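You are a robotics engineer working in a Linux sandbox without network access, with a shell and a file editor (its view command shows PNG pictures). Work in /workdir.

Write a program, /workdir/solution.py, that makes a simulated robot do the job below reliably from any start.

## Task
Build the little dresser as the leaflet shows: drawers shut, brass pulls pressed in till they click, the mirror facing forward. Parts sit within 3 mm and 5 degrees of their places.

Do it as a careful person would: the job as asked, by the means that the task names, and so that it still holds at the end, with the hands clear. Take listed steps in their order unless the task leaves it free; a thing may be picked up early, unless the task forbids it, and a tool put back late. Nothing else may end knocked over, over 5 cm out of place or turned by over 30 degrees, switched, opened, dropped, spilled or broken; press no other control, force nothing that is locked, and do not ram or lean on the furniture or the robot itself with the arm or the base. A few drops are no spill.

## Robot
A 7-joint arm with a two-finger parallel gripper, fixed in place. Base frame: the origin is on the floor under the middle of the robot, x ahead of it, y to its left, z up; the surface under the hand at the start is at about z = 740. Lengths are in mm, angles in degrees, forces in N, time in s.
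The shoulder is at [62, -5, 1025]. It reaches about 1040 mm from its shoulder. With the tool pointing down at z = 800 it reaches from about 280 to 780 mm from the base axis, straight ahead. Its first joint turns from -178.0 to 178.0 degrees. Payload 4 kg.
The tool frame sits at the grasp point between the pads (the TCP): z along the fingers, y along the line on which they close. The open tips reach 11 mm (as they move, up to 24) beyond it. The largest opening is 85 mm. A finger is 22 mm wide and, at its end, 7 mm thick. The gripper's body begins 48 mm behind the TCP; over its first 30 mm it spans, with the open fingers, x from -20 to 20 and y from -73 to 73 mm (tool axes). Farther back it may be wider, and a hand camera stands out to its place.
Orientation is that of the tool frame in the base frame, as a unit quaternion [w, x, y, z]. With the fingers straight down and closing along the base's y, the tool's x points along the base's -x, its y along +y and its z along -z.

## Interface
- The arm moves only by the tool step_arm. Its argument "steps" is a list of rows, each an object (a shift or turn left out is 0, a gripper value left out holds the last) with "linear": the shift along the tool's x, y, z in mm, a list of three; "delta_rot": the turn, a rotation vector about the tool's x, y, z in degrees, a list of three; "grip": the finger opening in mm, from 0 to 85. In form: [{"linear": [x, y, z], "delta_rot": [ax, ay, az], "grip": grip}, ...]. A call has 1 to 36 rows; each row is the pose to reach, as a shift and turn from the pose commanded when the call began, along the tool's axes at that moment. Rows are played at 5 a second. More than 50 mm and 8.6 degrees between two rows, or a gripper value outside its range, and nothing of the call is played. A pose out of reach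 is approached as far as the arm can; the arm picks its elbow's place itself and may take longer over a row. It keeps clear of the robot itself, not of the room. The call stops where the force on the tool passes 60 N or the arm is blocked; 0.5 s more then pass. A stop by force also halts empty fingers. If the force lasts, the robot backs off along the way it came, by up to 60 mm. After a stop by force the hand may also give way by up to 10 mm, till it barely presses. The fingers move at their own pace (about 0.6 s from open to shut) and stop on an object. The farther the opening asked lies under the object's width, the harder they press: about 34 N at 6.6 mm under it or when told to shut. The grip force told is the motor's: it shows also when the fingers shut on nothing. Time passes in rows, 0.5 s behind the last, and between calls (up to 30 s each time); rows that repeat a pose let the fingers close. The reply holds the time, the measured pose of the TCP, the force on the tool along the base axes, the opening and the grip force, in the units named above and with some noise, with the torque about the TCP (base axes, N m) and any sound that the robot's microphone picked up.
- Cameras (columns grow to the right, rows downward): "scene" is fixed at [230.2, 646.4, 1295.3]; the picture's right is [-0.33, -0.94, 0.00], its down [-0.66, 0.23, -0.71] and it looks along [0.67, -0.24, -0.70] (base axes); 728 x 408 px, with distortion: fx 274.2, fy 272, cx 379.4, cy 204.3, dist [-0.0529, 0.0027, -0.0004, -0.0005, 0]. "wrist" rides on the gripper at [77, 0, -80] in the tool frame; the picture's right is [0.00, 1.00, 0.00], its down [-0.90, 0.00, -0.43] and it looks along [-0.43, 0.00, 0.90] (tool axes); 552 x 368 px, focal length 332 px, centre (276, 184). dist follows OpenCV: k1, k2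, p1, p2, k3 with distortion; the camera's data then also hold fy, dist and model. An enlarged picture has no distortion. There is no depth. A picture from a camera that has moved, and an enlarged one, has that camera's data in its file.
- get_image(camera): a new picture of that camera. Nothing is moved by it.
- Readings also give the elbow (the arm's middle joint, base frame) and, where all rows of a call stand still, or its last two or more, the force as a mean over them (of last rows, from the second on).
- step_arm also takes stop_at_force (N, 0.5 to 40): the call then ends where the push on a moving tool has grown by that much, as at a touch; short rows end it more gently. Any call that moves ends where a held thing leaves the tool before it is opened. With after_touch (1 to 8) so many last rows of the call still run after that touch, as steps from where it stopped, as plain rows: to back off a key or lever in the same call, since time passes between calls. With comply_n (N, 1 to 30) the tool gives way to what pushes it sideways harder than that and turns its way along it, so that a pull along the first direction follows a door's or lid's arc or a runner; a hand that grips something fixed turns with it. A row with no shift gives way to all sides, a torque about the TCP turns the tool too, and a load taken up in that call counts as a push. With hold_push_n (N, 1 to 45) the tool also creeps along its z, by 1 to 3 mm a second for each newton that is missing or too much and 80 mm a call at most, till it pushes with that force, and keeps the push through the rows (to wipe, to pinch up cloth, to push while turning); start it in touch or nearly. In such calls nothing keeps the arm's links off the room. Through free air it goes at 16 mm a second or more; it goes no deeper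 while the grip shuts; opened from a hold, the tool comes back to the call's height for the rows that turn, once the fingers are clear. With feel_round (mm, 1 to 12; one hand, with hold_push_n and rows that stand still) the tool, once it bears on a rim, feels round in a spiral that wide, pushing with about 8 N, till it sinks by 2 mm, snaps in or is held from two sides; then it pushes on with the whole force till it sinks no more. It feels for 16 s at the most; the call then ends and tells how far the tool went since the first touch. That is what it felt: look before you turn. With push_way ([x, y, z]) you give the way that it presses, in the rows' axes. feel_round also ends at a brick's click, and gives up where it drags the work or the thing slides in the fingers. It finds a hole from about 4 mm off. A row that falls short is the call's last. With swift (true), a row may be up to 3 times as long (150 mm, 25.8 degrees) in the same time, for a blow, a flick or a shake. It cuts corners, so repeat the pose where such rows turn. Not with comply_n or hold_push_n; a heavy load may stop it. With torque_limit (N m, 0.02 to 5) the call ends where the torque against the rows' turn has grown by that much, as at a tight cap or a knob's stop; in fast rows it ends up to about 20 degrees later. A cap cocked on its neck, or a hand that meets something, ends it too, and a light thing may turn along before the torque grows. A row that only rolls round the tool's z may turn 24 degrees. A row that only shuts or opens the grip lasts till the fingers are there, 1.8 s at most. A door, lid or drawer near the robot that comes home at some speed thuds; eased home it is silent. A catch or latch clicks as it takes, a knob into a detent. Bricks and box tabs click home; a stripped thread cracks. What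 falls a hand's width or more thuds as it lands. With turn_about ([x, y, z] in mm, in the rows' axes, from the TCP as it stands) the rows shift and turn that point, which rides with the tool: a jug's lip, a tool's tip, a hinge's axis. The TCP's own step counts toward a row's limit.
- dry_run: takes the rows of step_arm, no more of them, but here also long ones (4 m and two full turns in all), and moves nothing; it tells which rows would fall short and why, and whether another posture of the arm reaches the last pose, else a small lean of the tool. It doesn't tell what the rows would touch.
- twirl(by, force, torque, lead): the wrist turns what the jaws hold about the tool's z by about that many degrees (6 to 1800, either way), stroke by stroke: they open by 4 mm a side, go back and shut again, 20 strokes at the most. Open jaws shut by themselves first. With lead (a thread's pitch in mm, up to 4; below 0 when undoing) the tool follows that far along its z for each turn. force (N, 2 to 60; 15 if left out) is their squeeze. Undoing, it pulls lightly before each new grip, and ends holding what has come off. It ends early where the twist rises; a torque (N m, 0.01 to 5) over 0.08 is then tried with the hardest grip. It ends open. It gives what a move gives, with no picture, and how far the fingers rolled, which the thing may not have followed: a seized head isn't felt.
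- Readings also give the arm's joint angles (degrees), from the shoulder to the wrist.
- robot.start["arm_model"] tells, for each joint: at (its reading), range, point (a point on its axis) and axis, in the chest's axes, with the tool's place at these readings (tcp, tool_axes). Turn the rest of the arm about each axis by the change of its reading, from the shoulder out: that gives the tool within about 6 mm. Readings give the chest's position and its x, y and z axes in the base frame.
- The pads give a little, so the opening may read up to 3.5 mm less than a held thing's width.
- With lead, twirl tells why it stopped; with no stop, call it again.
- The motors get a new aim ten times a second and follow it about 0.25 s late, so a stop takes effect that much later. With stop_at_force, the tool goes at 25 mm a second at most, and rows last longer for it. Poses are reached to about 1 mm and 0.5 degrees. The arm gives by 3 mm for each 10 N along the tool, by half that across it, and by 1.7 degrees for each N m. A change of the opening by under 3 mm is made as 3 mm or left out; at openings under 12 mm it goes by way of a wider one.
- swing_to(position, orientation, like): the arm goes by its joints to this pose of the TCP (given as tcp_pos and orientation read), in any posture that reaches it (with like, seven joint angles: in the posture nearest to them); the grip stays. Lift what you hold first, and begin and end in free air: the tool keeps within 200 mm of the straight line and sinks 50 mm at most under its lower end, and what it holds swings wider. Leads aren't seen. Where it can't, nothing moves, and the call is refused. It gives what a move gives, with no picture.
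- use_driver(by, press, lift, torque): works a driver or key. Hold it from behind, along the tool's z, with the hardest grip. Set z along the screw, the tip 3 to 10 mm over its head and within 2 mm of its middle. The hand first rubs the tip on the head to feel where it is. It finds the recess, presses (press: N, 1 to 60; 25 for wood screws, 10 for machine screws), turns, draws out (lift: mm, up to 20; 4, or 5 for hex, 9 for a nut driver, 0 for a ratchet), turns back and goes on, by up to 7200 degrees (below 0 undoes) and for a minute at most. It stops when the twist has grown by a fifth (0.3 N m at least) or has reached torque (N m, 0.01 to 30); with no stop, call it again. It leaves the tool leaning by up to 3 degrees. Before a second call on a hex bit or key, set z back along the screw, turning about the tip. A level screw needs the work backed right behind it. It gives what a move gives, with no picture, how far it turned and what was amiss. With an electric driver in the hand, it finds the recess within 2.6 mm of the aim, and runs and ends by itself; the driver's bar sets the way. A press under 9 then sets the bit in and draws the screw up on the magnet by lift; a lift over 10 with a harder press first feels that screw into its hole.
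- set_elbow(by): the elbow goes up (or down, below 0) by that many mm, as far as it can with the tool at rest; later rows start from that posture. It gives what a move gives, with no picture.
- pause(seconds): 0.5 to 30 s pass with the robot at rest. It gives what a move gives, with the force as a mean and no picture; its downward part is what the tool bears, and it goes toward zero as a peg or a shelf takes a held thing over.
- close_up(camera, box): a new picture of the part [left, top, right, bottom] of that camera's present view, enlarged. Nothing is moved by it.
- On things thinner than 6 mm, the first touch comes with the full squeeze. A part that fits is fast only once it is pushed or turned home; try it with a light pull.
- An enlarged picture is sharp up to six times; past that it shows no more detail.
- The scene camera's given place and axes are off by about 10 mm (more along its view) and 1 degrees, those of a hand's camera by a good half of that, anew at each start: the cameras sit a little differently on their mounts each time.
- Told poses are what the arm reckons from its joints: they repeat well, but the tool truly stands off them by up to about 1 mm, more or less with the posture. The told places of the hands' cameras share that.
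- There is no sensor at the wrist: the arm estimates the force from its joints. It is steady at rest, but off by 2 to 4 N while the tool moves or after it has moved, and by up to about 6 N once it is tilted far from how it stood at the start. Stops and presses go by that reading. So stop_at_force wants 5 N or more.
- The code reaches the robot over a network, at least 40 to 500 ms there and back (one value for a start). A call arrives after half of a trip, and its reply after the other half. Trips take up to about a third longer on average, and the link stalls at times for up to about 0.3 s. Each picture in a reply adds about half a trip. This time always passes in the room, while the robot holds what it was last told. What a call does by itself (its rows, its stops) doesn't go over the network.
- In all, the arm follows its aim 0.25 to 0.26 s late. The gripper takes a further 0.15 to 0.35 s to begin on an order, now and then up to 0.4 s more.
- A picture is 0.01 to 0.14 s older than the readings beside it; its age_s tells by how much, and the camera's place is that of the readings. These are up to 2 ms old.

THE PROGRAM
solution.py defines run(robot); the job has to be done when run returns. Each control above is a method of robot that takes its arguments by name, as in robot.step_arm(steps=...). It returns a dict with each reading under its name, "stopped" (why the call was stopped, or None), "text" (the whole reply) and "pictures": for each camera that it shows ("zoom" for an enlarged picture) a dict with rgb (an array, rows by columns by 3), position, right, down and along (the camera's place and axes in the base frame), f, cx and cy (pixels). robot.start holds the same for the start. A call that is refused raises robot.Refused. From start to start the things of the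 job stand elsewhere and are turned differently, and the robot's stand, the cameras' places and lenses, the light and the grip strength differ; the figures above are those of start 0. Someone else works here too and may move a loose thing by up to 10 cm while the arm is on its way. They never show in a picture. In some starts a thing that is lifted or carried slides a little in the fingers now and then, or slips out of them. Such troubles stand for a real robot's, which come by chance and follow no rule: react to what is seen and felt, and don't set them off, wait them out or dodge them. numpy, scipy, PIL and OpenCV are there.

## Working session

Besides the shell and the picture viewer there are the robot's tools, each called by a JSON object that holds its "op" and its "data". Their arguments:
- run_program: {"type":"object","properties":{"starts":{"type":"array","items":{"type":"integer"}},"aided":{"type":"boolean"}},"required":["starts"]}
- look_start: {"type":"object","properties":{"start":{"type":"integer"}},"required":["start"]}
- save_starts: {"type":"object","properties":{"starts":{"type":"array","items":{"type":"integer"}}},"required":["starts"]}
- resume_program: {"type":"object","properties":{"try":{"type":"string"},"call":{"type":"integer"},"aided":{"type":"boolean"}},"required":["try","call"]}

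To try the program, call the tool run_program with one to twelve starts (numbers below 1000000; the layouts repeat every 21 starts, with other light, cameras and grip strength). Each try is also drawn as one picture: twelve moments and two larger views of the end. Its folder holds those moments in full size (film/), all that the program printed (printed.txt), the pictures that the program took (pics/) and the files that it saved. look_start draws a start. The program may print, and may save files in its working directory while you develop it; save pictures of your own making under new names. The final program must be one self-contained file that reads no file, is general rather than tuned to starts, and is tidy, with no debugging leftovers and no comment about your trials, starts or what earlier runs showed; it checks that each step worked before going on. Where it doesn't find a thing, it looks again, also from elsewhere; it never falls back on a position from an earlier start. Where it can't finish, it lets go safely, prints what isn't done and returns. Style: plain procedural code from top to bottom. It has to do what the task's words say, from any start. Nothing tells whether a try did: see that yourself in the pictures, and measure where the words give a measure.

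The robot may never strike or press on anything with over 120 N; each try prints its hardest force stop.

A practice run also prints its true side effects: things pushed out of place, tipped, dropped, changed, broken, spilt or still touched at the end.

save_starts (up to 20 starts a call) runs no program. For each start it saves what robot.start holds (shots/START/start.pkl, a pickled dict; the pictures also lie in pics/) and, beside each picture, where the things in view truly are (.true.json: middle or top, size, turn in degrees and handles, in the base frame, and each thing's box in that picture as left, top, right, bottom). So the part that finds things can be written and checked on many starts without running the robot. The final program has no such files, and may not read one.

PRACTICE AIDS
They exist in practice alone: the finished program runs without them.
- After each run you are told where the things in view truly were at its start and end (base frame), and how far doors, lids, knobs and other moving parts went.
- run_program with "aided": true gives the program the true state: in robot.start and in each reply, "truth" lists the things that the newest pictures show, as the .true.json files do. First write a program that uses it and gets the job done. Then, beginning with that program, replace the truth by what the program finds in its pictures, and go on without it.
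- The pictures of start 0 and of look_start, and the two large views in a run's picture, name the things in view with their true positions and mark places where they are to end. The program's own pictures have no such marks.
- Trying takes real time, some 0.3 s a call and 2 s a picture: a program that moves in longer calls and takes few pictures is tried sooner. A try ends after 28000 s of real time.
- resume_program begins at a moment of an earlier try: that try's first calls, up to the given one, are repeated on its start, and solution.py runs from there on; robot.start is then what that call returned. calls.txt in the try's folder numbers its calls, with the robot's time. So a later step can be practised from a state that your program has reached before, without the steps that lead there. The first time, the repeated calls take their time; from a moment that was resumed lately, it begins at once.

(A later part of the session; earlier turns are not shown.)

```bash
cd /workdir; cat src/f_plan.py
```

```text
# ---------------------------------------------------------------- holds

HOVER = 75
PANELS = ("left side", "right side", "back", "mirror")


def hold_of(tool, width, opening, cost, skew=np.eye(4), patch=shift(z=8), lever=np.inf):
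    """The tool's pose in a part's frame, how thick the part is there, and the hold's drawbacks.

    The part turns by `skew` as it is taken up.  The pads press it round `patch`, and keep it
    from swivelling as long as its weight acts within `lever` of that.
    """
    return SimpleNamespace(tool=tool, width=width, opening=opening, cost=cost, skew=skew,
                           patch=patch, lever=lever)


def top_holds(width, opening, spot, heading, alongs, leans, foot=None):
    """Holds from above, from either end of a part.

    The camera should see the part's near `foot`: how far out and how high that is, and how far
    out the camera has to be for it.
    """
    found = []
    for end, along, lean in product((0, 180), alongs, leans):
        tool = shift(x=along, z=spot[2]) @ downward(0, lean)
        cost = 0.08 * abs(along) + 0.12 * abs(lean)
        if foot:
            camera = tool @ MOUNT
            _, down, ahead = apply(inverse(camera), (foot[0], 0, foot[1]))
            cost += min(max(foot[2] - camera[0, 3], 0)
                        + 2 * max(-np.degrees(down / ahead) - 27, 0), 20)
        found.append(hold_of(shift(*spot[:2]) @ turn(z=heading + end) @ tool, width, opening, cost))
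    return found


def pull_holds():
    """Holds on a pull's head in which the pads end just behind the pin and just over the table."""
    found = []
    for lean in (20, 24, 28, 32):
        tool = downward(-90, -lean)
        fore, rear = apply(tool, [(-11, 0, tips(16)), (11, 0, tips(16))])
        found.append(hold_of(shift(y=-1.2 - fore[1], z=-7 - rear[2]) @ tool, 16, 26, 0.4 * lean - 8))
    return found


def tipping_holds(skew):
    """Holds on a pull's head in which the pads clear the table whether it stands or lies."""
    found = []
    for roll, lean, end in product((0, 180), (24, 30, 56, 62), (0, 180)):
        tool = downward(-90, lean) @ turn(z=end)
        _, y, z = apply(tool, [(-11, 0, tips(16)), (11, 0, tips(16))]).min(0)
        found.append(hold_of(turn(y=roll) @ shift(y=-13.2 - y, z=-7.4 - z) @ tool, 16, 26, 10, skew))
    return found


def handling(holds, lift, hosts, looks, way=(0, 0, 1), turns=((0, 0, 0),)):
    """How a part is put in.

    It comes free of its stand after `lift`.  `hosts` tells which parts take it in, and at which
    of its points.  It goes home against `way`, with a look at each of the distances in `looks`,
    the last just before it enters.  It sits the same after each of the `turns`.
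    """
    return SimpleNamespace(holds=holds, lift=lift, hosts=hosts, looks=looks, way=np.array(way),
                           turns=[turn(*by) for by in turns])


LEANS = range(-40, 41, 5)
EITHER_WAY = ((0, 0, 0), (0, 0, 180))
SIDE = handling(top_holds(10, 26, (0, 4, 128), 90, range(-20, 31, 10), LEANS, (60, 0, 78)),
                14, {"plinth": (0, 0, 0)}, (50, 19))
HANDLING = {
    "left side": SIDE, "right side": SIDE,
    "back": handling(top_holds(6, 34, (0, 0, 120), 0, range(20, 61, 10), LEANS, (89.5, 0, 107)),
                     14, {"left side": (-89.5, 0, 128), "right side": (89.5, 0, 128)}, (168, 133),
                     turns=EITHER_WAY),
    "drawer": handling(top_holds(9, 25, (0, -4.5, 35), 0, range(-20, 21, 10), LEANS[3:-3], (80, 32, 0)),
                       40, {"left side": (-85, 0, 16), "right side": (85, 0, 16)}, (169, 109), (0, -1, 0)),
    "top": handling(top_holds(22, 40, (0, 0, 46), 0, (0,), (0,)),
                    20, {"left side": (-90, 0, 4), "right side": (90, 0, 4)}, (42, 12)),
    "pull": handling(pull_holds(), 10, {"drawer": (0, 0, 0)}, (30, 12), (0, -1, 0),
                     [(0, roll, 0) for roll in (0, -20, 20, -40, 40)]),
    "post": handling(top_holds(12, 26, (0, 0, 92), 90, (0,), LEANS, (7.5, 0, 30)),
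                     12, {"top": (0, 0, 12)}, (48, 17), turns=EITHER_WAY),
    "mirror": handling(top_holds(8, 30, (0, 0, 100), 0, range(0, 46, 9), LEANS, (66, 0, 84)),
                       14, {"post 1": (-70, 0, 70), "post 2": (70, 0, 70)}, (104, 78, 19)),
}


def side_pinches(inward):
    return [(-5, 5, -56, 64, 0, 133, 0), (-5, 5, -38, 38, 128, 133, 1),
            (*sorted((5 * inward, 12 * inward)), -53.5, 47, 37, 84, 2)]


# Where else the fingers can pinch a part: boxes, each with the axis along which they close.
PINCHES = {
    "left side": side_pinches(1), "right side": side_pinches(-1),
    "back": [(-89.5, 89.5, -3, 3, 0, 127, 1)],
    "drawer": [(-93.7, 93.7, -9, 0, 0, 40, 1), (-78, 78, 97, 103, 4, 32, 1),
               (-84, -78, 0, 97, 4, 32, 0), (78, 84, 0, 97, 4, 32, 0)],
    "top": [(-40, 40, -11, 11, 20, 34, 1), (-105.8, 105.8, -69, 69, 0, 20, 2)],
    "pull": [(-8, 8, -13, -1, -1.6, 1.6, 0), (-2.5, 2.5, -14, 8, -2.5, 2.5, 1)],
    "post": [(-6, 6, -6, 6, *part, axis) for part in ((2, 35), (35, 80)) for axis in (0, 1)],
    "mirror": [(-61, 61, -4, 4, 0, 100, 1), (-79, -61, -3, 3, 56, 68, 2), (61, 79, -3, 3, 56, 68, 2)],
}


def skews_of(name, frame):
    """The turns that a part may make as the fingers shut on it, each with its cost."""
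    if kind_of(name) != "pull" or stand_of(name) != name:
        return [(np.eye(4), 0)]
    head = shift(*apply(frame, (0, -7, 0)))
    costs = {by: abs(by) * np.hypot(*frame[:2, 1]) for by in range(-75, 91, 15)}
    return [(inverse(frame) @ head @ turn(z=by) @ inverse(head) @ frame, cost)
            for by, cost in costs.items() if cost < 35]


def sites_of(name):
    """The middles and half sizes of a part's pinches, with y across their faces, either way up."""
    found = []
    for (*box, axis), flip in product(PINCHES[kind_of(name)], (0, 180)):
        low, high = np.reshape(box, (3, 2)).T
        site = pose((low + high) / 2, ((0, 0, 90), (0, 0, 0), (90, 0, 0))[axis]) @ turn(z=flip)
        found.append((site, np.abs((high - low) @ site[:3, :3]) / 2))
    return found


def pinches_at(name, base, half, angle, depths):
    """Holds on the two faces of a box of a part, with the tool turned by an angle between them."""
    width = 2 * half[1]
    face = (np.arange(1500)[:, None] * (0.7549, 0, 0.5698) % 1 * 2 - 1) * half * (1, 0, 1)
    x, _, z = apply(turn(y=-angle), face).T
    weight = apply(inverse(base), middle_of(name))[::2]
    volume = np.diff(boxes_of(name)[:, :6])[:, ::2].prod(1).sum()
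    found = []
    for side, depth in product(np.linspace(x.min() - 7, x.max() + 7, 15), depths):
        strip = np.abs(x - side) < 11
        tip = z[strip].min() + depth if strip.any() else -999
        covered = strip & (z < tip) & (z > tip - 34)
        area = 4 * half[0] * half[2] * covered.mean()
        if area > 15:
            patch = np.array([x[covered].mean(), z[covered].mean()])
            aim = np.array([side, tip - tips(width)])
            rim = min(11 - abs(patch[0] - side), tip - patch[1])
            cost = 150 / area + 12 / rim + 0.7 * np.linalg.norm(patch - weight) / np.sqrt(area)
            found.append(hold_of(base @ shift(aim[0], 0, aim[1]), width, 85, cost,
                                 patch=shift(*np.insert(patch - aim, 1, 0)),
                                 lever=7e5 * np.sqrt(area) / volume))
    return found


def lever_of(name, frame, hold):
    """How far beside the pads' patch the weight of a part at this pose acts to swivel it."""
    pads = frame @ hold.tool @ hold.patch
    return np.cross(middle_of(name, frame) - pads[:3, 3], (0, 0, -1)) @ pads[:3, 1]


def swivel(name, frame, hold):
    """Adds to a hold how far the part's weight will turn it between the pads."""
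    while abs(lever := lever_of(name, frame @ hold.skew, hold)) > max(hold.lever, 10):
        pads = hold.tool @ hold.patch
        step = pads @ turn(y=4 * np.sign(lever)) @ inverse(pads)
        hold.tool, hold.skew, hold.cost = inverse(step) @ hold.tool, hold.skew @ step, hold.cost + 0.5
    return hold


def clear_holds(name, frame, holds, opening, others):
    """A few of the best of these holds in which the fingers, this far open, touch nothing."""
    tools = np.array([frame @ hold.skew @ hold.tool for hold in holds]).reshape(-1, 4, 4)
    high = (tools[:, 2, :3] @ hand_corners(opening).T).min(1) + tools[:, 2, 3] > state.table + 0.4
    if not high.any():
        return []
    holds, tools = [hold for hold, keep in zip(holds, high) if keep], tools[high]
    gaps = np.minimum.reduce([
        clearance(tools, hand_boxes(opening), joined(solids(frame, boxes_of(name)), others)),
        clearance(tools, hand_boxes(holds[0].width + 2), others),
        clearance([hold.tool for hold in holds], hand_boxes(holds[0].width + 2),
                  solids(np.eye(4), boxes_of(name)))])
    found = [SimpleNamespace(**{**vars(hold), "opening": opening, "cost": hold.cost + 3 * max(1 - gap, 0)})
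             for hold, gap in zip(holds, gaps) if gap > 0.4]
    return [swivel(name, frame, hold) for hold in sorted(found, key=lambda hold: hold.cost)[:7:2]]


def pinches(name, frame):
    """All sorts of holds by which the fingers could take a part as it lies."""
    others = obstacles(without=[name])
    found = []
    for (skew, extra), (site, half), angle in product(skews_of(name, frame), sites_of(name), range(0, 360, 8)):
        base = site @ turn(y=angle)
        if (frame @ skew @ base)[2, 2] < -0.2:
            holds = pinches_at(name, base, half, angle, (4, 6, 9, 13, 18, 24))
            for margin, risk in ((14, 0), (8, 8)):
                for hold in holds:
                    hold.skew, hold.cost = skew, hold.cost + (risk or extra)
                clear = clear_holds(name, frame, holds, min(2 * half[1] + margin, 85), others)
                if clear:
                    found += clear
                    break
    return found


def scoops(name, frame):
    """Holds that reach under the edge of a panel that lies about flat, and tip it up."""
    others = obstacles(without=[name])
    found = []
    for (site, half), angle, pitch in product(sites_of(name)[:2], range(0, 360, 15), (20, 32, 45)):
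        base, up = site @ turn(y=angle), np.sign((frame @ site)[2, 1])
        if -0.85 < (frame @ base @ turn(x=up * pitch))[2, 2] < -0.55 and abs((frame @ site)[2, 1]) > 0.8:
            opening = round(2 * half[1] / np.cos(np.radians(pitch)) + 13 * np.tan(np.radians(pitch)) + 6)
            holds = pinches_at(name, base, half, angle, (13,))
            for hold in holds:
                under = (hold.tool @ shift(0, -up * half[1], tips(hold.width) - 13) @ turn(x=up * pitch)
                         @ shift(0, up * (opening / 2 - 2.5), 13 - tips(opening)))
                hold.skew, hold.cost = under @ inverse(hold.tool), hold.cost + pitch / 3
            found += clear_holds(name, frame, holds, opening, others)
    return found


def special_holds(name, frame):
    """The holds that are made for this kind of part, as far as they serve to move it elsewhere."""
    if kind_of(name) != "pull":
        return HANDLING[kind_of(name)].holds + (scoops(name, frame) if name in PANELS else [])
    return [hold for skew, _ in skews_of(name, frame) for hold in tipping_holds(skew) if frame[2, 1] > 0.9]


# ---------------------------------------------------------------- places

STEPS = ("right side", "left side", "back", "drawer 1", "drawer 2", "drawer 3", "top",
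         "pull 1", "pull 2", "pull 3", "post 1", "post 2", "mirror")

SOCKETS = {"rack": [pose((x, 0, 6), (0, 0, yaw)) for x in (96, 32, -32, -96) for yaw in (0, 180)],
           "post holder": [pose((x, 0, 4), (0, 0, yaw)) for x in (-25, 25) for yaw in (0, 90, 180, 270)]}
SIDE_RESTS = [("rack", turn(), 0), ("rack", turn(x=-90), 15), ("rack", turn(x=180), 25),
              (None, turn(y=90), 25), (None, turn(y=-90), 25)]

# Where a part can be set down (in a stand or on the table), how it is turned there, and at what cost.
RESTS = {
    "left side": SIDE_RESTS, "right side": SIDE_RESTS,
    "back": [("rack", turn(z=90) @ turn(y=by), 15 * (by % 180 > 0)) for by in (0, 90, 180, 270)],
    "mirror": [("rack", turn(z=90) @ turn(y=by), cost) for by, cost in ((0, 0), (72.2, 15), (-72.2, 15), (180, 25))]
    + [(None, turn(x=by), 25) for by in (90, -90)],
    "post": [("post holder", turn(), 0)] + [(None, turn(x=90) @ turn(z=by), 15) for by in (0, 90, 180, 270)],
    "drawer": [(None, turn(), 0)] + [(None, turn(y=90 * side) @ turn(z=-5.4 * side), 25) for side in (-1, 1)],
    "top": [(None, turn(), 0)],
    "pull": [(None, turn(), 0), (None, turn(y=180), 0), (None, turn(x=90), 15)],
}


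def stand_of(name):
    """The thing that the part waits in or sits on, or else the part itself."""
    return next((stand for stand, riders in state.riders.items() if name in riders), name)


def move_to_stand(name, stand, frame):
    """Notes that a part has left the stand that it was in, and where it is now."""
    state.riders.get(stand_of(name), {}).pop(name, None)
    if stand:
        state.riders[stand][name] = None
    note(name, frame)


def straightened(name):
    """A part's pose between the fingers: one that leans a little in its stand stands up."""
    stance = state.stances.get(name)
    return state.poses[name] if stance is None else upright(state.poses[name] @ inverse(stance)) @ stance


def tidied(name, frame):
    """Of the poses in which a back or a pull looks just the same, the most upright one."""
    middle = shift(*middle_of(name) * (1, 0, 1))
    step = {"back": 180, "pull": 0.5}.get(kind_of(name), 360)
    return max((frame @ middle @ turn(y=by) @ inverse(middle) for by in np.arange(0, 360, step)),
               key=lambda same: same[2, 2])


def hosts_of(name):
    hosts = HANDLING[kind_of(name)].hosts
    return {name.replace("pull", host) if host == "drawer" else host: at for host, at in hosts.items()}


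def place_of(name):
    """Where a part belongs, going by where the parts that take it in truly stand."""
    place = upright(state.poses["plinth"]) @ PLACES[name]
    points = np.array([apply(inverse(place) @ state.poses[host] @ inverse(PLACES[host]) @ PLACES[name], at)
                       for host, at in hosts_of(name).items()])
    miss = (points - list(hosts_of(name).values())).mean(0)
    miss[2] = state.table + 22 + PLACES[name][2, 3] - place[2, 3] if "pull" in name else miss[2]
    return place @ pose(miss, (0, 0, bearing(points[-1] - points[0])))


def on_way_in(name, out):
    """The part's pose `out` mm before its place.

    A drawer comes down into its lane, and then floats midway between its runners.
    """
    how = HANDLING[kind_of(name)]
    if kind_of(name) == "drawer":
        return place_of(name) @ shift(0, -min(out, how.looks[-1]), 2.2 + max(out - how.looks[-1], 0))
    return place_of(name) @ shift(*out * how.way)


def lane_of(name):
    """The part's poses on its way in, from the first look on."""
    first, *_, last = HANDLING[kind_of(name)].looks
    outs = [first, *np.linspace(last, 0, 5)] if kind_of(name) == "drawer" else np.linspace(first, 0, 5)
    return np.array([on_way_in(name, out) for out in outs])


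def free_spots(name, stance):
    """Some roomy places on the table, not far from a part, where it can stand in this way."""
    hull = cv2.convexHull(np.float32(state.outline))
    low, high = state.outline.min(0), state.outline.max(0)
    frames = np.array([pose((x, y, state.table), (0, 0, yaw)) for x, y, yaw in product(
        np.arange(low[0], high[0], 35), np.arange(low[1], high[1], 35), range(0, 360, 30))])
    corners = corners_of(name, stance)
    frames = frames[[all(cv2.pointPolygonTest(hull, tuple(point[:2]), True) > 10
                         for point in apply(frame, 0.3 * corners)) for frame in frames]]
    others = obstacles(without=[name, "table"])
    if "drawer 3" not in state.riders["plinth"]:
        lane = upright(state.poses["plinth"]) @ shift(y=-120)
        others = joined(others, solids(lane, np.array(block(-100, 100, -60, 60, -20, 100, GREY))))
    room = clearance(frames, np.c_[corners.min(0) - 40, corners.max(0) + 40].reshape(1, 6), others) + 40
    worth = room - np.linalg.norm(frames[:, :3, 3] - middle_of(name, state.poses[name]), axis=1) / 15
    worth[room < 12] = -np.inf
    chosen = []
    while len(chosen) < 70 and worth.max() > -np.inf:
        distance = np.linalg.norm(frames[:, :3, 3] - frames[worth.argmax(), :3, 3], axis=1)
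        chosen += list(frames[(distance == 0) & (worth > -np.inf)])
        worth[distance < 80] = -np.inf
    return chosen


def rest_of(stand, stance, spot, cost, risk):
    return SimpleNamespace(stand=stand, stance=stance, frame=spot @ stance, merit=-cost - risk,
                           upright=not cost, onward=None)


def rests_of(name, ways):
    """The places where a part can be set down, in groups by how it is turned there.

    A post whose turn it is can also be stood straight into its place, and as a last resort
    a held part is let down just as it hangs.
    """
    others = obstacles(without=[name])
    groups = []
    if ways and kind_of(name) == "post":
        groups.append([rest_of("plinth", np.eye(4), ways[0].place @ turn(*by), 0, 15) for by in EITHER_WAY])
    hanging = [(None, inverse(upright(state.poses[name])) @ state.poses[name], 70)] * (state.held == name)
    for stand, rotation, cost in RESTS[kind_of(name)] + hanging:
        points = np.concatenate([apply(rotation, list(product(*box[:6].reshape(3, 2))))
                                 for box in boxes_of(name)])
        stance = shift(0, -middle_of(name, rotation)[1], -points[:, 2].min()) @ rotation
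        if stand:
            spots = [upright(state.poses[stand]) @ socket for socket in SOCKETS[stand]]
            room = clearance(shift(z=3) @ spots @ stance, boxes_of(name), others)
        else:
            spots = free_spots(name, stance)
            room = np.full(len(spots), 3)
        groups.append([rest_of(stand, stance, spot, cost, 2 * max(2 - gap, 0) + 20 * state.balks.count(stand))
                       for spot, gap in zip(spots, room) if gap > 0.3])
    return [group for group in groups if group]


# ---------------------------------------------------------------- planning

HOPELESS = -150


def picking(name, frame, hold):
    """The tool's poses above a part, on it, and with the part lifted."""
    tool = frame @ hold.tool
    return [tool @ shift(z=-HOVER), tool, shift(z=HANDLING[kind_of(name)].lift + 20) @ tool]


def merit_of(tools, hold, others):
    """How easily and how clear of the other things the hand gets to these poses; 0 at best.

    After setbacks some chance is mixed in, so that other ways get their turn.
    """
    ease = posture(*tools)[1]
    if ease < 1:
        return ease - 200
    room = min(clearance(np.array(tools), hand_boxes(hold.opening), others).min(),
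               clearance(tools[1], hand_boxes(hold.width), others)[0])
    return min(ease, 12) - 12 + 2 * (min(room, 5) - 5) - 200 * (room < 0.3) - state.doubt * state.random.random()


def ways_in(name, source):
    """The holds and turns with which a part can be put into its place, best first."""
    how = HANDLING[kind_of(name)]
    others, own = obstacles(without=[source, *in_the_way(name)]), solids(np.eye(4), boxes_of(name))
    lane = lane_of(name)
    found = []
    for hold, spin in product(how.holds, how.turns):
        tools = lane @ spin @ hold.tool
        if clearance(hold.tool, hand_boxes(0)[-1:], own)[0] > 3:
            merit = merit_of([*tools, tools[-1] @ shift(z=-HOVER)], hold, others)
            found.append(SimpleNamespace(merit=merit - hold.cost - 6 * abs(spin[0, 2]), hold=hold, spin=spin,
                                         place=lane[-1] @ spin))
    return sorted(found, key=lambda way: -way.merit)


def straight_plan(name, frame, ways, others):
    """The best way to take a part from this pose straight to its place."""
    best = SimpleNamespace(merit=-999)
    for way in ways:
        if way.merit < max(best.merit, HOPELESS):
            break
        merit = way.merit + merit_of(picking(name, frame, way.hold), way.hold, others)
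        if merit > best.merit:
            best = SimpleNamespace(merit=merit, hold=way.hold, spin=way.spin, rest=None)
    return best


def rest_at(name, rest, frame):
    """Notes that a part has come to a resting place, in about this pose."""
    move_to_stand(name, rest.stand, tidied(name, frame))
    state.stances[name] = rest.stance @ inverse(frame) @ state.poses[name]


def merit_onward(name, rest, ways):
    """How well a part that is not upright at a resting place could be set upright from there."""
    if kind_of(name) == "pull":
        return ways[0].merit - 35
    saved = state.poses, state.riders, state.stances
    same = np.allclose(rest.stance, state.stances.get(name, 0))
    state.poses, state.riders, state.stances = deepcopy(saved)
    rest_at(name, rest, rest.frame)
    merit = max(straight_plan(name, state.poses[name], ways, obstacles(without=[name])).merit,
                detour(name, ways, upright_only=True).merit)
    state.poses, state.riders, state.stances = saved
    return merit if same else max(merit, -85)


def detour(name, ways=None, hold=None, upright_only=False):
    """The best way to set a part down so that it can then be taken in one of these ways.

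    With a hold, the part is in the fingers already.
    """
    frame = state.poses[name] if hold else straightened(name)
    others = obstacles(without=[name])
    takes = [(0, hold)] if hold else [
        (merit_of(picking(name, frame @ one.skew, one), one, others) - one.cost, one)
        for one in pinches(name, frame) + special_holds(name, frame)]
    takes = [(merit, one) for merit, one in takes if merit > HOPELESS]
    pairs = []
    for rests in rests_of(name, ways) if takes else ():
        if upright_only and not rests[0].upright:
            continue
        for rest in rests if ways else ():
            rest.merit += (straight_plan(name, tidied(name, rest.frame), ways, others).merit if rest.upright
                           else ways[0].merit - 35)
        rests.sort(key=lambda rest: -rest.merit)
        for merit, one in takes:
            tools = np.array([frame @ one.skew, rests[0].frame]) @ one.tool
            leans = np.degrees(np.arccos(-0.999 * tools[:, 2, 2]))
            if (leans[1] < 100 and abs(lever_of(name, rests[0].frame, one)) < one.lever
                    and apply(tools[1], hand_corners(one.width))[:, 2].min() > state.table + 0.3):
                pairs.append((merit - 5 - leans @ leans / 700, one, rests))
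    best, patience = SimpleNamespace(merit=-999), 12
    pairs.sort(key=lambda pair: -pair[0] - pair[2][0].merit)
    for count, (merit, one, rests) in enumerate(pairs):
        if count > 12 and best.merit > pairs[0][0] + pairs[0][2][0].merit - 10 - count / 10:
            break
        for rest in rests:
            if merit + rest.merit > max(best.merit, HOPELESS):
                total = merit + rest.merit + merit_of(picking(name, rest.frame, one), one, others)
                if total > max(best.merit, HOPELESS) and ways and not rest.upright:
                    if rest.onward is None and patience:
                        rest.onward, patience = merit_onward(name, rest, ways), patience - 1
                    total += min((-999 if rest.onward is None else rest.onward) - ways[0].merit + 35, 0)
                if total > best.merit:
                    best = SimpleNamespace(merit=total, hold=one, rest=rest)
    return best


def way_to_drag(name):
    """The tool's two poses that drag a panel which lies flat to where it can be taken, if any do."""
    frame, others = state.poses[name], obstacles(without=[name])
    middle = middle_of(name, frame)
    spot = middle + (0, 0, 100 - 100 * cast(middle + (0, 0, 100), middle[None], {name: frame})[0][0])
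    fingers = [downward(bearing(spot - state.shoulder) + heading, lean)
               for heading, lean in product((0, 90, 180, 270), (0, 15, -15, 30, -30))]
    starts = [shift(*spot - tips(0) * tool[:3, 2] + (0, 0, 11 * abs(tool[2, 0]))) @ tool for tool in fingers]
    best, best_merit = None, HOPELESS
    for far, angle in product((25, 45, 70, 100), range(0, 360, 30)):
        by = apply(turn(z=angle), (far, 0, 0))
        there = shift(*by) @ frame
        path = [shift(*share * by + (0, 0, 2)) @ frame for share in np.linspace(0.2, 1, 5)]
        ring = [shift(*middle + by + apply(turn(z=around), (25, 0, 0))) for around in range(0, 360, 45)]
        if (best_merit > -25 or clearance(path, boxes_of(name), others).min() < 0.5
                or clearance(ring, np.zeros((1, 6)), others).max() > 9):
            continue
        merit = max((merit_of(picking(name, there @ hold.skew, hold), hold, others) - hold.cost
                     for hold in scoops(name, there)), default=-999)
        for start in starts if merit > best_merit else ():
            tools = [shift(z=40) @ start, start, shift(*by) @ start]
            total = merit + merit_of(tools, hold_of(start, 0, 0, 0), others) - 10 * (1 + start[2, 2])
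            if total > best_merit:
                best, best_merit = tools[1:], total
    return best


def lane_gaps(name):
    """How far each of the things that stand free is from a part on its way in."""
    lane, built = lane_of(name), ["plinth", *state.riders["plinth"]]
    return {other: clearance(lane, boxes_of(name), solids(frame, boxes_of(other))).min()
            for other, frame in state.poses.items() if other not in built and other != state.held}


def in_the_way(name):
    """The loose parts that have to be set aside before this one can go in."""
    return [other for other, gap in lane_gaps(name).items()
            if gap < 6 and other in STEPS and stand_of(other) == other]


def like_parts(name):
    return [part for part in STEPS if kind_of(part) == kind_of(name) and stand_of(part) != "plinth"]


def give_name(name, source):
    """Swaps the names of two like parts."""
    for table in (state.poses, state.stances, *state.riders.values()):
        table.update({b: table.pop(a) for a, b in {name: source, source: name}.items() if a in table})


def plan(name):
    """Which part to move next on the way to having this one in its place, and how."""
    blocking = in_the_way(name)
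    sources = like_parts(name)
    sources = ([part for part in sources if part in blocking]
               or [part for part in sources if part not in state.stances] or sources)
    for other in blocking:
        if other != sources[0]:
            aside = detour(other)
            if aside.merit > HOPELESS or lane_gaps(name)[other] < 2.5:
                return other, aside
    ways = ways_in(name, sources[0])
    plans = [(part, straight_plan(part, straightened(part), ways, obstacles(without=[part])))
             for part in sources]
    if max(one.merit for _, one in plans) < ways[0].merit - 20:
        for part in sources:
            plans.append((part, detour(part, ways)))
            if plans[-1][1].merit > ways[0].merit - 40:
                break
    source, best = max(plans, key=lambda entry: entry[1].merit)
    give_name(name, source)
    return name, best


def choose_front():
    """The plinth is the same from both sides: makes that one the front which suits the arm."""
    poses, riders = state.poses, state.riders
    merits = {}
    for flip in (0, 180):
        state.poses, state.riders = deepcopy((poses, riders))
        note("plinth", poses["plinth"] @ turn(z=flip))
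        merits[flip] = 0
        for name in STEPS:
            ways, blocking = ways_in(name, name), in_the_way(name)
            gap = min(gap for other, gap in lane_gaps(name).items() if other not in blocking)
            merits[flip] += min(gap - 8, 0) - 200 * (gap < 2) + max(
                ways[0].merit - 20, straight_plan(name, straightened(name), ways, obstacles([name])).merit)
            merits[flip] -= 15 * (name == "drawer 1") * max(len(blocking) - any("drawer" in b for b in blocking), 0)
            move_to_stand(name, "plinth", place_of(name))
    state.poses, state.riders = poses, riders
    note("plinth", poses["plinth"] @ turn(z=max(merits, key=merits.get)))
```

```bash
cd /workdir; grep -n "##" runs/031_start129/trace.txt | cut -c1-200 | head -60; cat runs/031_start129/printed.txt | head -40
```

```text
78:## At the back: the back met something on its way in.
97:## At the back: the back is not where it was.
115:## At the back: the fingers missed the back.
130:## At the back: the fingers missed the back.
139:## At the back: the back is not where it was.
183:## At the back: the back is not where it was.
218:## At the back: the back is not to be found.
316:## At the drawer 1: the drawer 1 slipped out of the fingers.
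508:## At the pull 2: the pull 2 slipped out of the fingers.
748:## The dresser is built.
749:## calls 1437 real 3853 s
At the back: the back met something on its way in.
At the back: the back is not where it was.
At the back: the fingers missed the back.
At the back: the fingers missed the back.
At the back: the back is not where it was.
At the back: the back is not where it was.
At the back: the back is not to be found.
At the drawer 1: the drawer 1 slipped out of the fingers.
At the pull 2: the pull 2 slipped out of the fingers.
The dresser is built.
calls 1437 real 3853 s
```

```bash
cd /workdir; sed -n 55,260p runs/031_start129/trace.txt | cut -c1-190
```

```text
!#122 push_home [ 1.6  0.  19.5] at [177.4, 305.4, 890.2] F [ 0 -1  5] w 10.0 stopped in row 11: touch 
!#123 let_go g26 at [177.4, 305.5, 890.2] F [ 1 -1  4] w 26.4  
 #124 let_go [  0.   0. -75.] at [180.4, 300.5, 965.4] F [-1 -1 -1] w 26.4  
 v125 plinth resser 0.94/534 0.1 0.3 -0.2 0.0 -0.0 -0.1 e 0.7 0.3 1.1 -0.5
 v125 left side _place 0.96/228 0.3 -0.1 -0.1 0.3 -0.1 -0.2 e 0.7 0.6 0.4 0.3
   placed left side [ 0.26 -0.11 -0.11  0.29 -0.05 -0.16]
== back from call 125, real 976 s
-- plan #125 back -4 w6 tool [-40.   0. 120.   0. 170.   0.]  1s
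 #126 take g60 at [180.4, 300.4, 965.3] F [-1 -1 -1] w 60.4  
 v131 rack refine 0.82/735 -0.0 0.1 0.1 0.1 0.1 -0.1 e -0.4 0.0 0.1 -0.0
 v132 back _stock 0.97/395 -0.6 -0.1 -0.1 -3.6 -0.0 0.0 e -0.0 -0.5 -0.6 0.0 tilt 4
 #133 take g34 at [135.2, 701.7, 940.8] F [ 3 -2  1] w 34.4  
 #134 take [ 0.7 -0.  54.7] at [141.2, 708.0, 886.2] F [1 0 2] w 34.4  
 #135 take [-0.  0. 20.] at [143.6, 709.9, 867.1] F [2 0 0] w 34.4  
 #136 take g0 at [143.7, 709.9, 867.2] F [3 0 1] w 6.0  
 #137 lift [ -5.9   0.  -33.5] at [144.0, 710.1, 900.6] F [2 0 0] w 6.0  
 v142 back t_held 0.98/164 -0.4 0.0 0.0 -0.1 0.0 0.1 e 0.9 0.0 -0.5 -0.4
 v142 plinth resser 0.89/495 -0.1 0.3 -0.1 -0.0 -0.1 0.1 e 0.6 0.6 1.0 -0.5
 v142 left side resser 0.96/266 0.3 -0.1 0.0 -0.1 -0.2 -0.1 e 0.5 0.7 0.2 0.3
 v142 right side resser 0.90/93 0.3 0.1 0.0 0.0 -0.3 0.0 e 0.5 0.8 0.8 -0.4
 #143 put_in [ 1.3  0.3 -0.2] at [185.4, 382.7, 1050.5] F [2 0 0] w 6.0  
!#144 put_in [ 5.9  0.  34.5] at [184.6, 382.7, 1038.6] F [1 0 0] w 6.0 stopped in row 6: touch 
 #145 put_in [ -2.3  -0.4 -12. ] at [185.2, 382.3, 1050.7] F [ 1 -2 -1] w 6.0  
## At the back: the back met something on its way in.
-- recover #145 lost [] held back
 v147 back t_held 0.95/166 0.7 0.0 0.3 -0.4 -0.4 0.1 e 0.1 0.6 -0.8 0.1
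 v153 back t_held 0.95/166 -0.4 0.1 0.1 -0.0 0.0 0.0 e 1.1 -0.3 -0.3 -0.2 tilt 1
 v153 rack refine 0.93/904 -0.1 0.1 -0.1 0.1 0.0 0.1 e -0.5 0.1 -0.1 0.0
!#154 set_down [ 6.5 -0.2 29.6] at [187.7, 663.5, 886.4] F [2 0 4] w 6.0  
!#155 set_down [ 3.6  0.1 21.3] at [187.8, 664.0, 867.0] F [ 0 -2  5] w 6.0  
!#156 set_down [-0.1 -0.  -0.7] at [187.8, 664.0, 867.0] F [ 1 -2  5] w 6.0  
 #157 let_go g34 at [187.8, 664.1, 865.3] F [0 0 0] w 34.0  
 #158 let_go [  0.  -0. -75.] at [179.3, 655.2, 939.4] F [1 0 0] w 34.0  
 v166 rack refine 0.76/1080 0.1 0.1 0.2 0.0 0.0 0.0 e -0.4 0.3 0.2 0.0
 v166 back racked 0.29/195 4.1 -2.7 -0.4 -0.7 -1.2 0.4 e 2.6 -29.4 4.6 0.5 tilt 27
 v173 plinth refine 0.85/598 -0.1 -0.4 -0.1 -0.1 0.0 -0.0 e 0.5 0.2 0.9 -0.5
 v173 right side _parts 0.88/246 -0.2 0.3 0.2 0.1 0.0 0.0 e 0.4 0.6 0.7 -0.4
 v173 left side _parts 0.75/193 -0.0 -0.2 -0.2 -0.2 0.1 -0.1 e 0.6 0.4 0.2 0.1
-- plan #173 back -6 w6 tool [-30.   0. 120.   0. 180.   0.]  1s
 #174 take g60 at [160.6, 457.8, 1072.9] F [2 0 2] w 60.0  
 v178 rack refine 0.79/784 0.1 -0.2 0.2 0.1 0.2 -0.0 e -0.2 0.1 0.2 0.0
 v179 back _stock 0.31/277 0.1 -0.1 -0.0 0.2 -0.0 -0.0 e 1.6 -25.0 5.8 -0.0 tilt 27
## At the back: the back is not where it was.
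-- recover #179 lost ['back'] held None
 #180 withdraw g60.0 at [196.4, 671.7, 941.7] F [0 0 1] w 60.0  
 v194 rack refine 0.82/1114 -0.2 0.2 0.5 -0.0 0.1 0.0 e -0.4 0.3 0.5 0.0
-- locate #194 back views 3 at [180. 757. 810.] up [-0.01  0.04 -1.  ] share 0.05 e 6.9 52.0 -3.7 -28.8 tilt 27 6s
-- locate #203 back views 2 at [188. 726. 796.] up [ 0.01  0.12 -0.99] share 0.49 e 2.6 -21.4 5.7 -0.2 tilt 27 4s
 v211 plinth refine 0.82/689 0.1 -0.1 -0.2 -0.1 -0.0 0.0 e 0.6 0.1 0.8 -0.5
 v211 right side _parts 0.88/273 -0.2 0.1 0.5 0.0 0.0 0.0 e 0.4 0.5 0.9 -0.4
 v211 left side _parts 0.71/249 0.1 -0.0 -0.3 -0.2 -0.0 -0.3 e 0.8 0.5 -0.1 0.0
-- plan #211 back -7 w6 tool [ 40.   0. 120. 179.  -0. -16.]  1s
 #212 take g60 at [161.1, 457.3, 1073.5] F [ 1 -1  1] w 60.0  
 v217 back _stock 0.67/272 0.3 -0.0 -0.5 -0.1 0.4 0.3 e -2.0 -21.3 -6.3 0.1 tilt 27
 #218 take g34 at [137.6, 699.5, 925.2] F [ 1 -2  1] w 34.0  
 #219 take [ 1.6 -0.7 55.7] at [148.9, 700.4, 870.9] F [0 0 1] w 34.0  
 #220 take [ 0. -0. 20.] at [153.3, 701.5, 851.3] F [-1  0  2] w 34.0  
!#221 take g0 at [157.0, 699.6, 855.1] F [ 3 -2  5] w 14.8  
 #222 take g34 at [156.9, 700.1, 855.3] F [ 3 -1  1] w 34.0  
 #223 take [ -0.  -0. -75.] at [136.4, 697.6, 924.3] F [ 1 -1  0] w 34.0  
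## At the back: the fingers missed the back.
-- recover #223 lost [] held None
 #224 withdraw g34.0 at [136.5, 697.5, 924.1] F [ 1 -1  0] w 34.0  
 v232 plinth refine 0.84/608 0.1 0.1 -0.3 -0.1 0.0 -0.0 e 0.7 0.2 0.7 -0.5
 v232 right side _parts 0.92/245 -0.2 0.3 0.2 0.1 0.0 0.0 e 0.6 0.6 0.5 -0.5
 v232 left side _parts 0.72/194 0.0 -0.3 -0.1 -0.3 0.0 -0.2 e 0.8 0.4 0.0 0.1
-- plan #232 back -12 w6 tool [ 50.   0. 120. 178.  -0. -23.]  1s
 #233 take g60 at [161.0, 457.5, 1072.3] F [ 1 -3  2] w 60.0  
 v238 back _stock 0.59/290 0.1 -2.2 0.2 1.3 0.1 -1.4 e 1.3 -19.4 -6.3 -0.2 tilt 27
 #239 take g34 at [124.9, 686.4, 922.9] F [ 1 -2 -1] w 34.0  
 #240 take [ 0.4  6.1 55.1] at [136.0, 696.7, 869.6] F [ 0 -1  1] w 34.0  
 #241 take [-0. -0. 20.] at [141.9, 698.4, 849.9] F [ 1 -1  0] w 34.0  
!#242 take g0 at [145.5, 697.0, 854.9] F [ 3 -3  7] w 13.6  
 #243 take g34 at [145.6, 696.9, 855.0] F [ 1 -1  1] w 34.0  
 #244 take [  0.   0. -75.] at [119.2, 692.2, 921.2] F [1 1 0] w 34.0  
## At the back: the fingers missed the back.
-- recover #244 lost [] held None
 #245 withdraw g34.0 at [119.3, 692.2, 921.2] F [1 1 0] w 34.0  
 v253 plinth refine 0.86/603 -0.2 0.0 -0.1 -0.1 0.0 0.0 e 0.5 0.2 0.9 -0.5
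 v253 right side _parts 0.91/248 -0.3 0.3 0.4 0.1 0.1 -0.1 e 0.4 0.7 0.9 -0.6
 v253 left side _parts 0.73/196 -0.2 -0.2 -0.2 -0.2 0.1 -0.3 e 0.6 0.3 0.1 0.0
-- plan #253 back -9 w6 tool [ 50.   0. 120. 178.  -0. -23.]  1s
 #254 take g60 at [161.5, 457.4, 1072.9] F [ 0 -2  1] w 60.0  
 v259 back _stock 0.36/290 -0.2 -2.7 0.3 1.5 -0.4 0.3 e 1.7 -16.9 -6.5 2.0 tilt 27
## At the back: the back is not where it was.
-- recover #259 lost ['back'] held None
 #260 withdraw g60.0 at [119.5, 692.4, 921.6] F [0 0 2] w 60.0  
 v271 rack refine 0.82/764 -12.7 3.1 0.4 -0.0 0.0 -2.6 e -0.4 0.7 0.4 0.4
-- locate #271 back views 2 at [196. 771. 848.] up [ 0.56 -0.44  0.7 ] share 0.23 e 0.1 -62.4 23.4 -7.0 tilt 27 4s
-- locate #276 back views 3 at [173. 797. 787.] up [-0.04  0.17 -0.98] share 0.13 e 3.2 74.8 30.3 -27.4 tilt 27 6s
-- locate #279 back views 4 at [101. 782. 771.] up [-0.04 -0.08 -1.  ] share 0.02 e -21.4 -105.5 42.9 4.1 tilt 27 9s
   refused swing_to it found no way there; nothing moved
 #307 views_from [ -18.3 -119.3   -6.8] at [96.8, 421.0, 1166.3] F [ 2 -3  2] w 60.0  
 v329 rack refine 0.72/327 0.1 0.9 -0.4 -0.0 0.0 -0.1 e -0.3 1.6 -0.4 0.3
-- locate #329 back views 1 at [193. 764. 834.] up [ 0.2   0.22 -0.96] share 0.21 e -22.3 38.7 -27.4 2.9 tilt 27 2s
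-- locate #332 back views 2 at [177. 756. 808.] up [-0.45 -0.21 -0.87] share 0.23 e 11.4 -37.9 -1.6 7.1 tilt 27 4s
 v335 rack refine 0.83/280 0.2 -1.1 -0.5 0.0 0.0 0.1 e -0.1 0.6 -0.5 0.4
-- locate #335 back views 1 at [169. 740. 846.] up [-0.21  0.28 -0.94] share 0.41 e -0.8 41.7 -31.8 -3.5 tilt 27 2s
!#342 views_from swing_to at [148.7, 605.9, 1052.0] F [ 0 -4  2] w 60.0  
!#343 views_from pause at [148.8, 606.2, 1052.0] F [ 0 -4  2] w 60.0  
-- locate #344 back views 2 at [195. 722. 803.] up [-0.01  0.44  0.9 ] share 0.69 e -1.4 -0.6 -0.7 0.3 tilt 27 4s
-- locate #359 back views 3 at [195. 722. 802.] up [ 0.01  0.44 -0.9 ] share 0.69 e 1.0 -1.2 1.6 0.3 tilt 27 7s
 v367 plinth refine 0.83/700 -0.0 -0.1 -0.1 -0.1 -0.0 0.0 e 0.5 0.1 0.9 -0.5
 v367 right side _parts 0.91/275 -0.1 0.2 0.5 0.0 -0.0 0.0 e 0.4 0.5 1.0 -0.4
 v367 left side _parts 0.70/252 -0.0 -0.0 -0.3 -0.2 0.0 -0.2 e 0.6 0.4 -0.0 0.1
-- plan #367 back -33 w6.0 tool [  95.    0.   71.   -0. -136.   -0.] rest rack [253. 654. 745.] tilt 0 3s
 #368 take g60 at [161.1, 457.3, 1073.0] F [2 0 1] w 60.0  
 v374 back _stock 0.97/214 0.2 2.2 -0.1 1.1 -0.2 0.1 e -1.1 -0.2 -1.7 0.3 tilt 27
 #375 take g20.0 at [66.0, 645.2, 856.4] F [ 3 -2  1] w 20.0  
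 #376 take [-0.1  1.3 53.9] at [106.0, 656.3, 822.6] F [ 0 -1  2] w 20.0  
 #377 take [-0.  0. 20.] at [120.9, 660.3, 809.8] F [ 1 -2 -1] w 20.0  
 #378 take g0 at [120.9, 660.4, 810.0] F [ 1 -2 -1] w 6.0  
 #379 lift [ 81.   59.2 -83.4] at [121.1, 660.0, 940.6] F [ 2 -1 -1] w 6.0  
 #380 lift [ 27.   19.7 -27.8] at [121.2, 659.7, 983.5] F [3 0 0] w 6.0  
 v382 back t_held 0.95/68 -0.3 -0.1 0.0 0.1 -0.2 0.1 e -1.0 0.1 -1.2 -0.1 tilt 27
 v387 back t_held 0.94/68 -0.3 0.0 0.1 0.0 -0.1 -0.0 e -1.4 -0.5 -0.8 -0.3
 v387 rack refine 0.98/388 -0.9 0.3 0.4 0.0 0.1 -0.0 e -1.1 0.8 0.4 0.4
!#388 set_down [-20.4  -1.   20.7] at [180.1, 591.4, 837.2] F [ 1 -1  4] w 6.0  
!#389 set_down [-14.9  -0.   15.5] at [179.8, 591.3, 817.0] F [ 4 -3  6] w 6.0  
!#390 set_down [ 0.5  0.  -0.5] at [179.9, 591.3, 817.0] F [ 4 -2  4] w 6.0  
!#391 let_go g20.0 at [180.0, 591.3, 815.7] F [ 4 -1  4] w 20.0  
 #392 let_go [  0.  -0. -75.] at [140.9, 557.2, 870.4] F [ 2  1 -1] w 20.0  
 v401 rack refine 0.79/1046 0.7 -0.1 -0.9 0.1 0.2 0.0 e -0.4 0.7 -0.9 0.4
 v401 back racked 0.17/163 -3.4 -2.9 0.0 -2.1 -2.1 0.1 e 2.6 25.0 3.2 0.5 tilt 27
-- plan #401 back -6 w6 tool [ 30.   0. 120. 180.   0.   0.]  1s
 #402 take g60 at [182.4, 651.3, 1016.7] F [ 3 -1 -1] w 60.0  
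 v405 rack refine 0.74/679 -0.5 -0.3 0.2 0.2 -0.1 -0.0 e -0.9 0.4 0.2 0.4
 v406 back _stock 0.33/278 0.9 -0.2 0.0 -0.8 0.0 0.1 e -0.6 24.5 6.2 0.4 tilt 27
## At the back: the back is not where it was.
-- recover #406 lost ['back'] held None
 #407 withdraw g60.0 at [230.1, 635.6, 940.1] F [0 1 3] w 60.0  
!#412 views_from swing_to at [196.7, 607.2, 1113.8] F [ 2 -2  4] w 60.0  
 v421 rack refine 0.86/1084 0.9 0.2 0.7 0.0 0.1 0.0 e -0.0 0.7 0.7 0.4
-- locate #421 back views 3 at [116. 800. 755.] up [ 0.98 -0.19 -0.09] share 0.51 e -81.5 -162.1 8.1 -62.2 tilt 27 6s
!#423 views_from swing_to at [348.9, 616.4, 987.1] F [ 4 -1  0] w 60.0  
!#424 views_from swing_to at [105.9, 664.8, 961.8] F [4 0 0] w 60.0  
!#425 views_from pause at [106.3, 665.0, 962.0] F [4 0 0] w 60.0  
-- locate #426 back views 4 at [121. 791. 754.] up [-1.   -0.03  0.08] share 0.29 e 54.5 -162.5 -19.1 -14.8 tilt 27 9s
!#429 views_from swing_to at [358.2, -298.2, 1166.6] F [ 4  1 -1] w 60.0  
!#430 views_from pause at [358.6, -298.0, 1166.2] F [ 4  2 -1] w 60.0  
   refused swing_to it found no way there; nothing moved
 #444 views_from [ -17.9 -119.1   -6.9] at [96.9, 420.6, 1166.0] F [2 1 0] w 60.0  
!#454 views_from swing_to at [538.2, 173.5, 1110.1] F [4 1 0] w 60.0  
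!#455 views_from pause at [538.1, 173.9, 1109.9] F [4 1 0] w 60.0  
 v466 rack refine 0.77/326 -0.3 0.6 -0.2 0.0 0.1 -0.1 e -0.3 1.3 -0.2 0.3
-- locate #466 back views 1 at [263. 666. 859.] up [-0.91 -0.39 -0.16] share 0.21 e -39.0 -47.7 -6.6 -79.1 tilt 27 2s
-- locate #480 back views 3 at [115. 798. 754.] up [ 0.98  0.18 -0.02] share 0.52 e -80.6 162.4 9.6 84.0 tilt 27 5s
-- locate #489 back views 2 at [228. 660. 804.] up [1.   0.04 0.04] share 0.11 e 0.8 -4.1 -13.6 -7.9 tilt 27 4s
!#497 views_from swing_to at [144.9, 651.5, 1036.6] F [ 4 -1  2] w 60.0  
!#498 views_from pause at [145.1, 651.4, 1036.5] F [ 4 -1  1] w 60.0  
-- locate #513 back views 1 at [1013.   86.  827.] up [ 0.99 -0.04 -0.13] share 0.47 e 119.0 846.9 467.1 -33.2 tilt 27 2s
-- locate #516 back views 2 at [1023.   91.  808.] up [ 0.01  0.24 -0.97] share 0.23 e 587.2 761.2 186.0 -24.3 tilt 27 4s
-- locate #530 back views 3 at [ 817. -219.  815.] up [-0.03  0.05  1.  ] share -0.01 e 229.9 1038.3 -39.4 4.6 tilt 27 6s
-- locate #535 back views 4 at [ 837. -299.  739.] up [-0.    1.    0.03] share -0.00 e -261.7 -103.7 1109.5 4.0 tilt 27 7s
-- locate #538 back views 5 at [ 891. -118.  805.] up [ 0.03 -0.34 -0.94] share -0.11 e 83.2 -963.1 347.9 3.4 tilt 27 11s
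 v589 rack refine 0.80/326 0.0 0.2 -0.2 0.0 0.1 -0.0 e -0.3 1.4 -0.2 0.3
-- locate #589 back views 1 at [290. 690. 753.] up [-0.19  0.04 -0.98] share 0.40 e 42.2 45.4 45.4 31.9 tilt 27 1s
-- locate #603 back views 3 at [ 73. 770. 847.] up [-0.16  0.22  0.96] share 0.35 e -173.9 86.5 -4.1 -45.5 tilt 27 6s
-- locate #608 back views 4 at [173. 734. 788.] up [-0.38  0.83  0.41] share 0.16 e -74.5 -45.6 -16.5 -89.8 tilt 27 10s
-- locate #635 back views 3 at [ 723. -266.  851.] up [-0.09  0.37  0.93] share 0.01 e 423.2 929.7 -277.3 10.4 tilt 27 5s
-- locate #653 back views 4 at [ 837. -299.  734.] up [ 0.01  1.   -0.02] share -0.00 e -262.8 -50.0 1113.4 4.1 tilt 27 8s
-- locate #657 back views 1 at [1013.   90.  838.] up [0.99 0.03 0.1 ] share 0.42 e 107.0 -834.5 -487.4 -34.9 tilt 27 1s
-- locate #660 back views 2 at [1001.   91.  849.] up [ 1. -0. -0.] share 0.23 e 41.7 -853.0 -443.5 -33.3 tilt 27 3s
## At the back: the back is not to be found.
-- recover #660 lost ['back'] held None
 #661 withdraw g60.0 at [878.5, 77.6, 1045.1] F [ 1 -2  0] w 60.0  
 v675 rack refine 0.86/1080 -0.0 -0.9 0.5 0.1 0.1 0.1 e -0.3 0.5 0.5 0.3
-- locate #675 back views 3 at [121. 798. 752.] up [-0.99 -0.12 -0.02] share 0.43 e 71.1 -163.1 0.5 82.5 tilt 27 5s
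-- locate #684 back views 2 at [214. 658. 827.] up [ 0.01  0.45 -0.89] share 0.60 e -24.3 7.2 -22.3 0.9 tilt 27 3s
-- locate #699 back views 3 at [138. 769. 756.] up [ 0.96 -0.27 -0.  ] share 0.17 e -9.0 145.5 5.6 -87.6 tilt 27 6s
   refused swing_to it found no way there; nothing moved
 #726 views_from [ -18.2 -119.3   -6.6] at [97.3, 420.2, 1166.9] F [ 2 -2 -1] w 60.0  
!#740 views_from pause at [556.6, -109.9, 1110.7] F [ 4 -2  0] w 60.0  
 v748 rack refine 0.77/323 0.0 1.1 -0.3 -0.0 0.1 -0.1 e -0.3 1.6 -0.3 0.3
-- locate #748 back views 1 at [253. 695. 762.] up [-0.16 -0.36 -0.92] share 0.64 e -21.9 22.3 41.1 0.0 tilt 27 1s
-- locate #762 back views 3 at [144. 746. 798.] up [-0.77  0.58  0.27] share 0.20 e 60.0 22.9 98.3 -37.9 tilt 27 6s
-- locate #771 back views 2 at [236. 672. 802.] up [-0.   -0.45 -0.89] share 0.67 e -0.8 -0.1 1.9 0.3 tilt 27 3s
-- locate #791 back views 1 at [1009.   86.  842.] up [ 1.   -0.02 -0.07] share 0.45 e 88.4 844.3 473.4 -33.4 tilt 27 1s
-- locate #796 back views 2 at [1027.   91.  796.] up [0.01 0.25 0.97] share 0.25 e -593.0 757.2 -199.5 -24.4 tilt 27 3s
-- locate #800 back views 3 at [1040.   97.  796.] up [ 0.   -0.25 -0.97] share 0.22 e -655.3 -716.4 188.9 -28.0 tilt 27 6s
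-- locate #804 back views 1 at [930.  19. 844.] up [ 0.4  -0.08  0.91] share 0.49 e -252.9 890.5 230.2 -12.2 tilt 27 1s
-- locate #807 back views 2 at [966.  13. 850.] up [-0.78  0.4   0.47] share -0.03 e 272.9 917.3 -236.0 37.2 tilt 27 3s
!#823 views_from swing_to at [409.9, 243.9, 1165.4] F [ 4 -4  0] w 60.0  
 v855 rack refine 0.78/324 -0.3 0.0 -0.2 0.0 0.0 0.0 e -0.5 1.7 -0.2 0.3
-- locate #855 back views 1 at [228. 703. 853.] up [ 0.78 -0.03  0.63] share 0.40 e 28.3 -29.4 41.8 2.5 tilt 27 1s
-- locate #869 back views 3 at [231. 679. 797.] up [ 0.02 -0.31  0.95] share 0.50 e 1.2 10.0 -4.0 0.2 tilt 27 6s
!#879 views_from swing_to at [193.8, 616.6, 1027.5] F [4 0 1] w 60.0  
-- locate #884 back views 3 at [236. 672. 802.] up [-0.01 -0.45 -0.89] share 0.65 e -0.3 0.6 2.2 0.4 tilt 27 6s
 v891 plinth refine 0.83/703 0.0 0.1 -0.2 -0.1 -0.0 -0.0 e 0.5 0.2 0.8 -0.5
 v891 right side _parts 0.90/273 -0.1 0.0 0.5 -0.1 -0.0 0.0 e 0.4 0.6 1.0 -0.4
 v891 left side _parts 0.69/257 0.1 -0.1 -0.2 -0.1 -0.0 -0.3 e 0.6 0.5 0.0 -0.0
-- plan #891 back -16 w6 tool [-50.   0. 120.   0. 160.   0.]  1s
 #892 take g60 at [161.3, 457.5, 1073.1] F [ 3 -2  1] w 60.0  
 v897 back _stock 0.98/266 -0.4 -1.0 0.2 -0.3 -0.0 0.0 e -0.1 -0.0 -2.0 0.5 tilt 27
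 #898 take g34 at [140.3, 664.4, 915.2] F [ 2 -2  2] w 34.0  
 #899 take [ 0.9 -0.3 54.5] at [169.4, 659.2, 870.0] F [ 1 -1  0] w 34.0  
 #900 take [-0. -0. 20.] at [180.2, 657.2, 852.6] F [2 1 3] w 34.0  
 #901 take g0 at [180.1, 657.2, 852.6] F [2 1 2] w 6.0  
 #902 lift [-10.5 -15.5 -28.4] at [180.5, 657.5, 887.2] F [ 3 -2 -2] w 6.0  
 v908 back t_held 0.96/183 0.4 -0.0 0.4 -0.1 -0.0 0.1 e 0.3 -0.1 -0.9 -0.3
 v908 plinth resser 0.93/275 -0.0 0.6 0.1 0.1 -0.2 0.1 e 0.5 0.8 1.0 -0.4
 v908 left side resser 0.88/15 -0.0 0.0 -0.0 0.0 -0.0 -0.1 e 0.3 0.8 0.1 0.3
 v908 right side resser 0.94/128 0.2 -0.0 0.0 0.0 -0.1 -0.0 e 0.4 1.1 0.9 -0.4
 #909 put_in [-0.   0.1 -0.7] at [177.2, 376.9, 1050.7] F [ 1 -1  2] w 6.0  
 #910 put_in [11.9  0.  32.9] at [177.6, 377.3, 1015.5] F [ 1 -1  0] w 6.0  
 v912 back t_held 0.98/180 -0.6 -0.0 -0.1 -0.1 0.1 0.2 e 1.9 0.1 -0.8 -0.3
```

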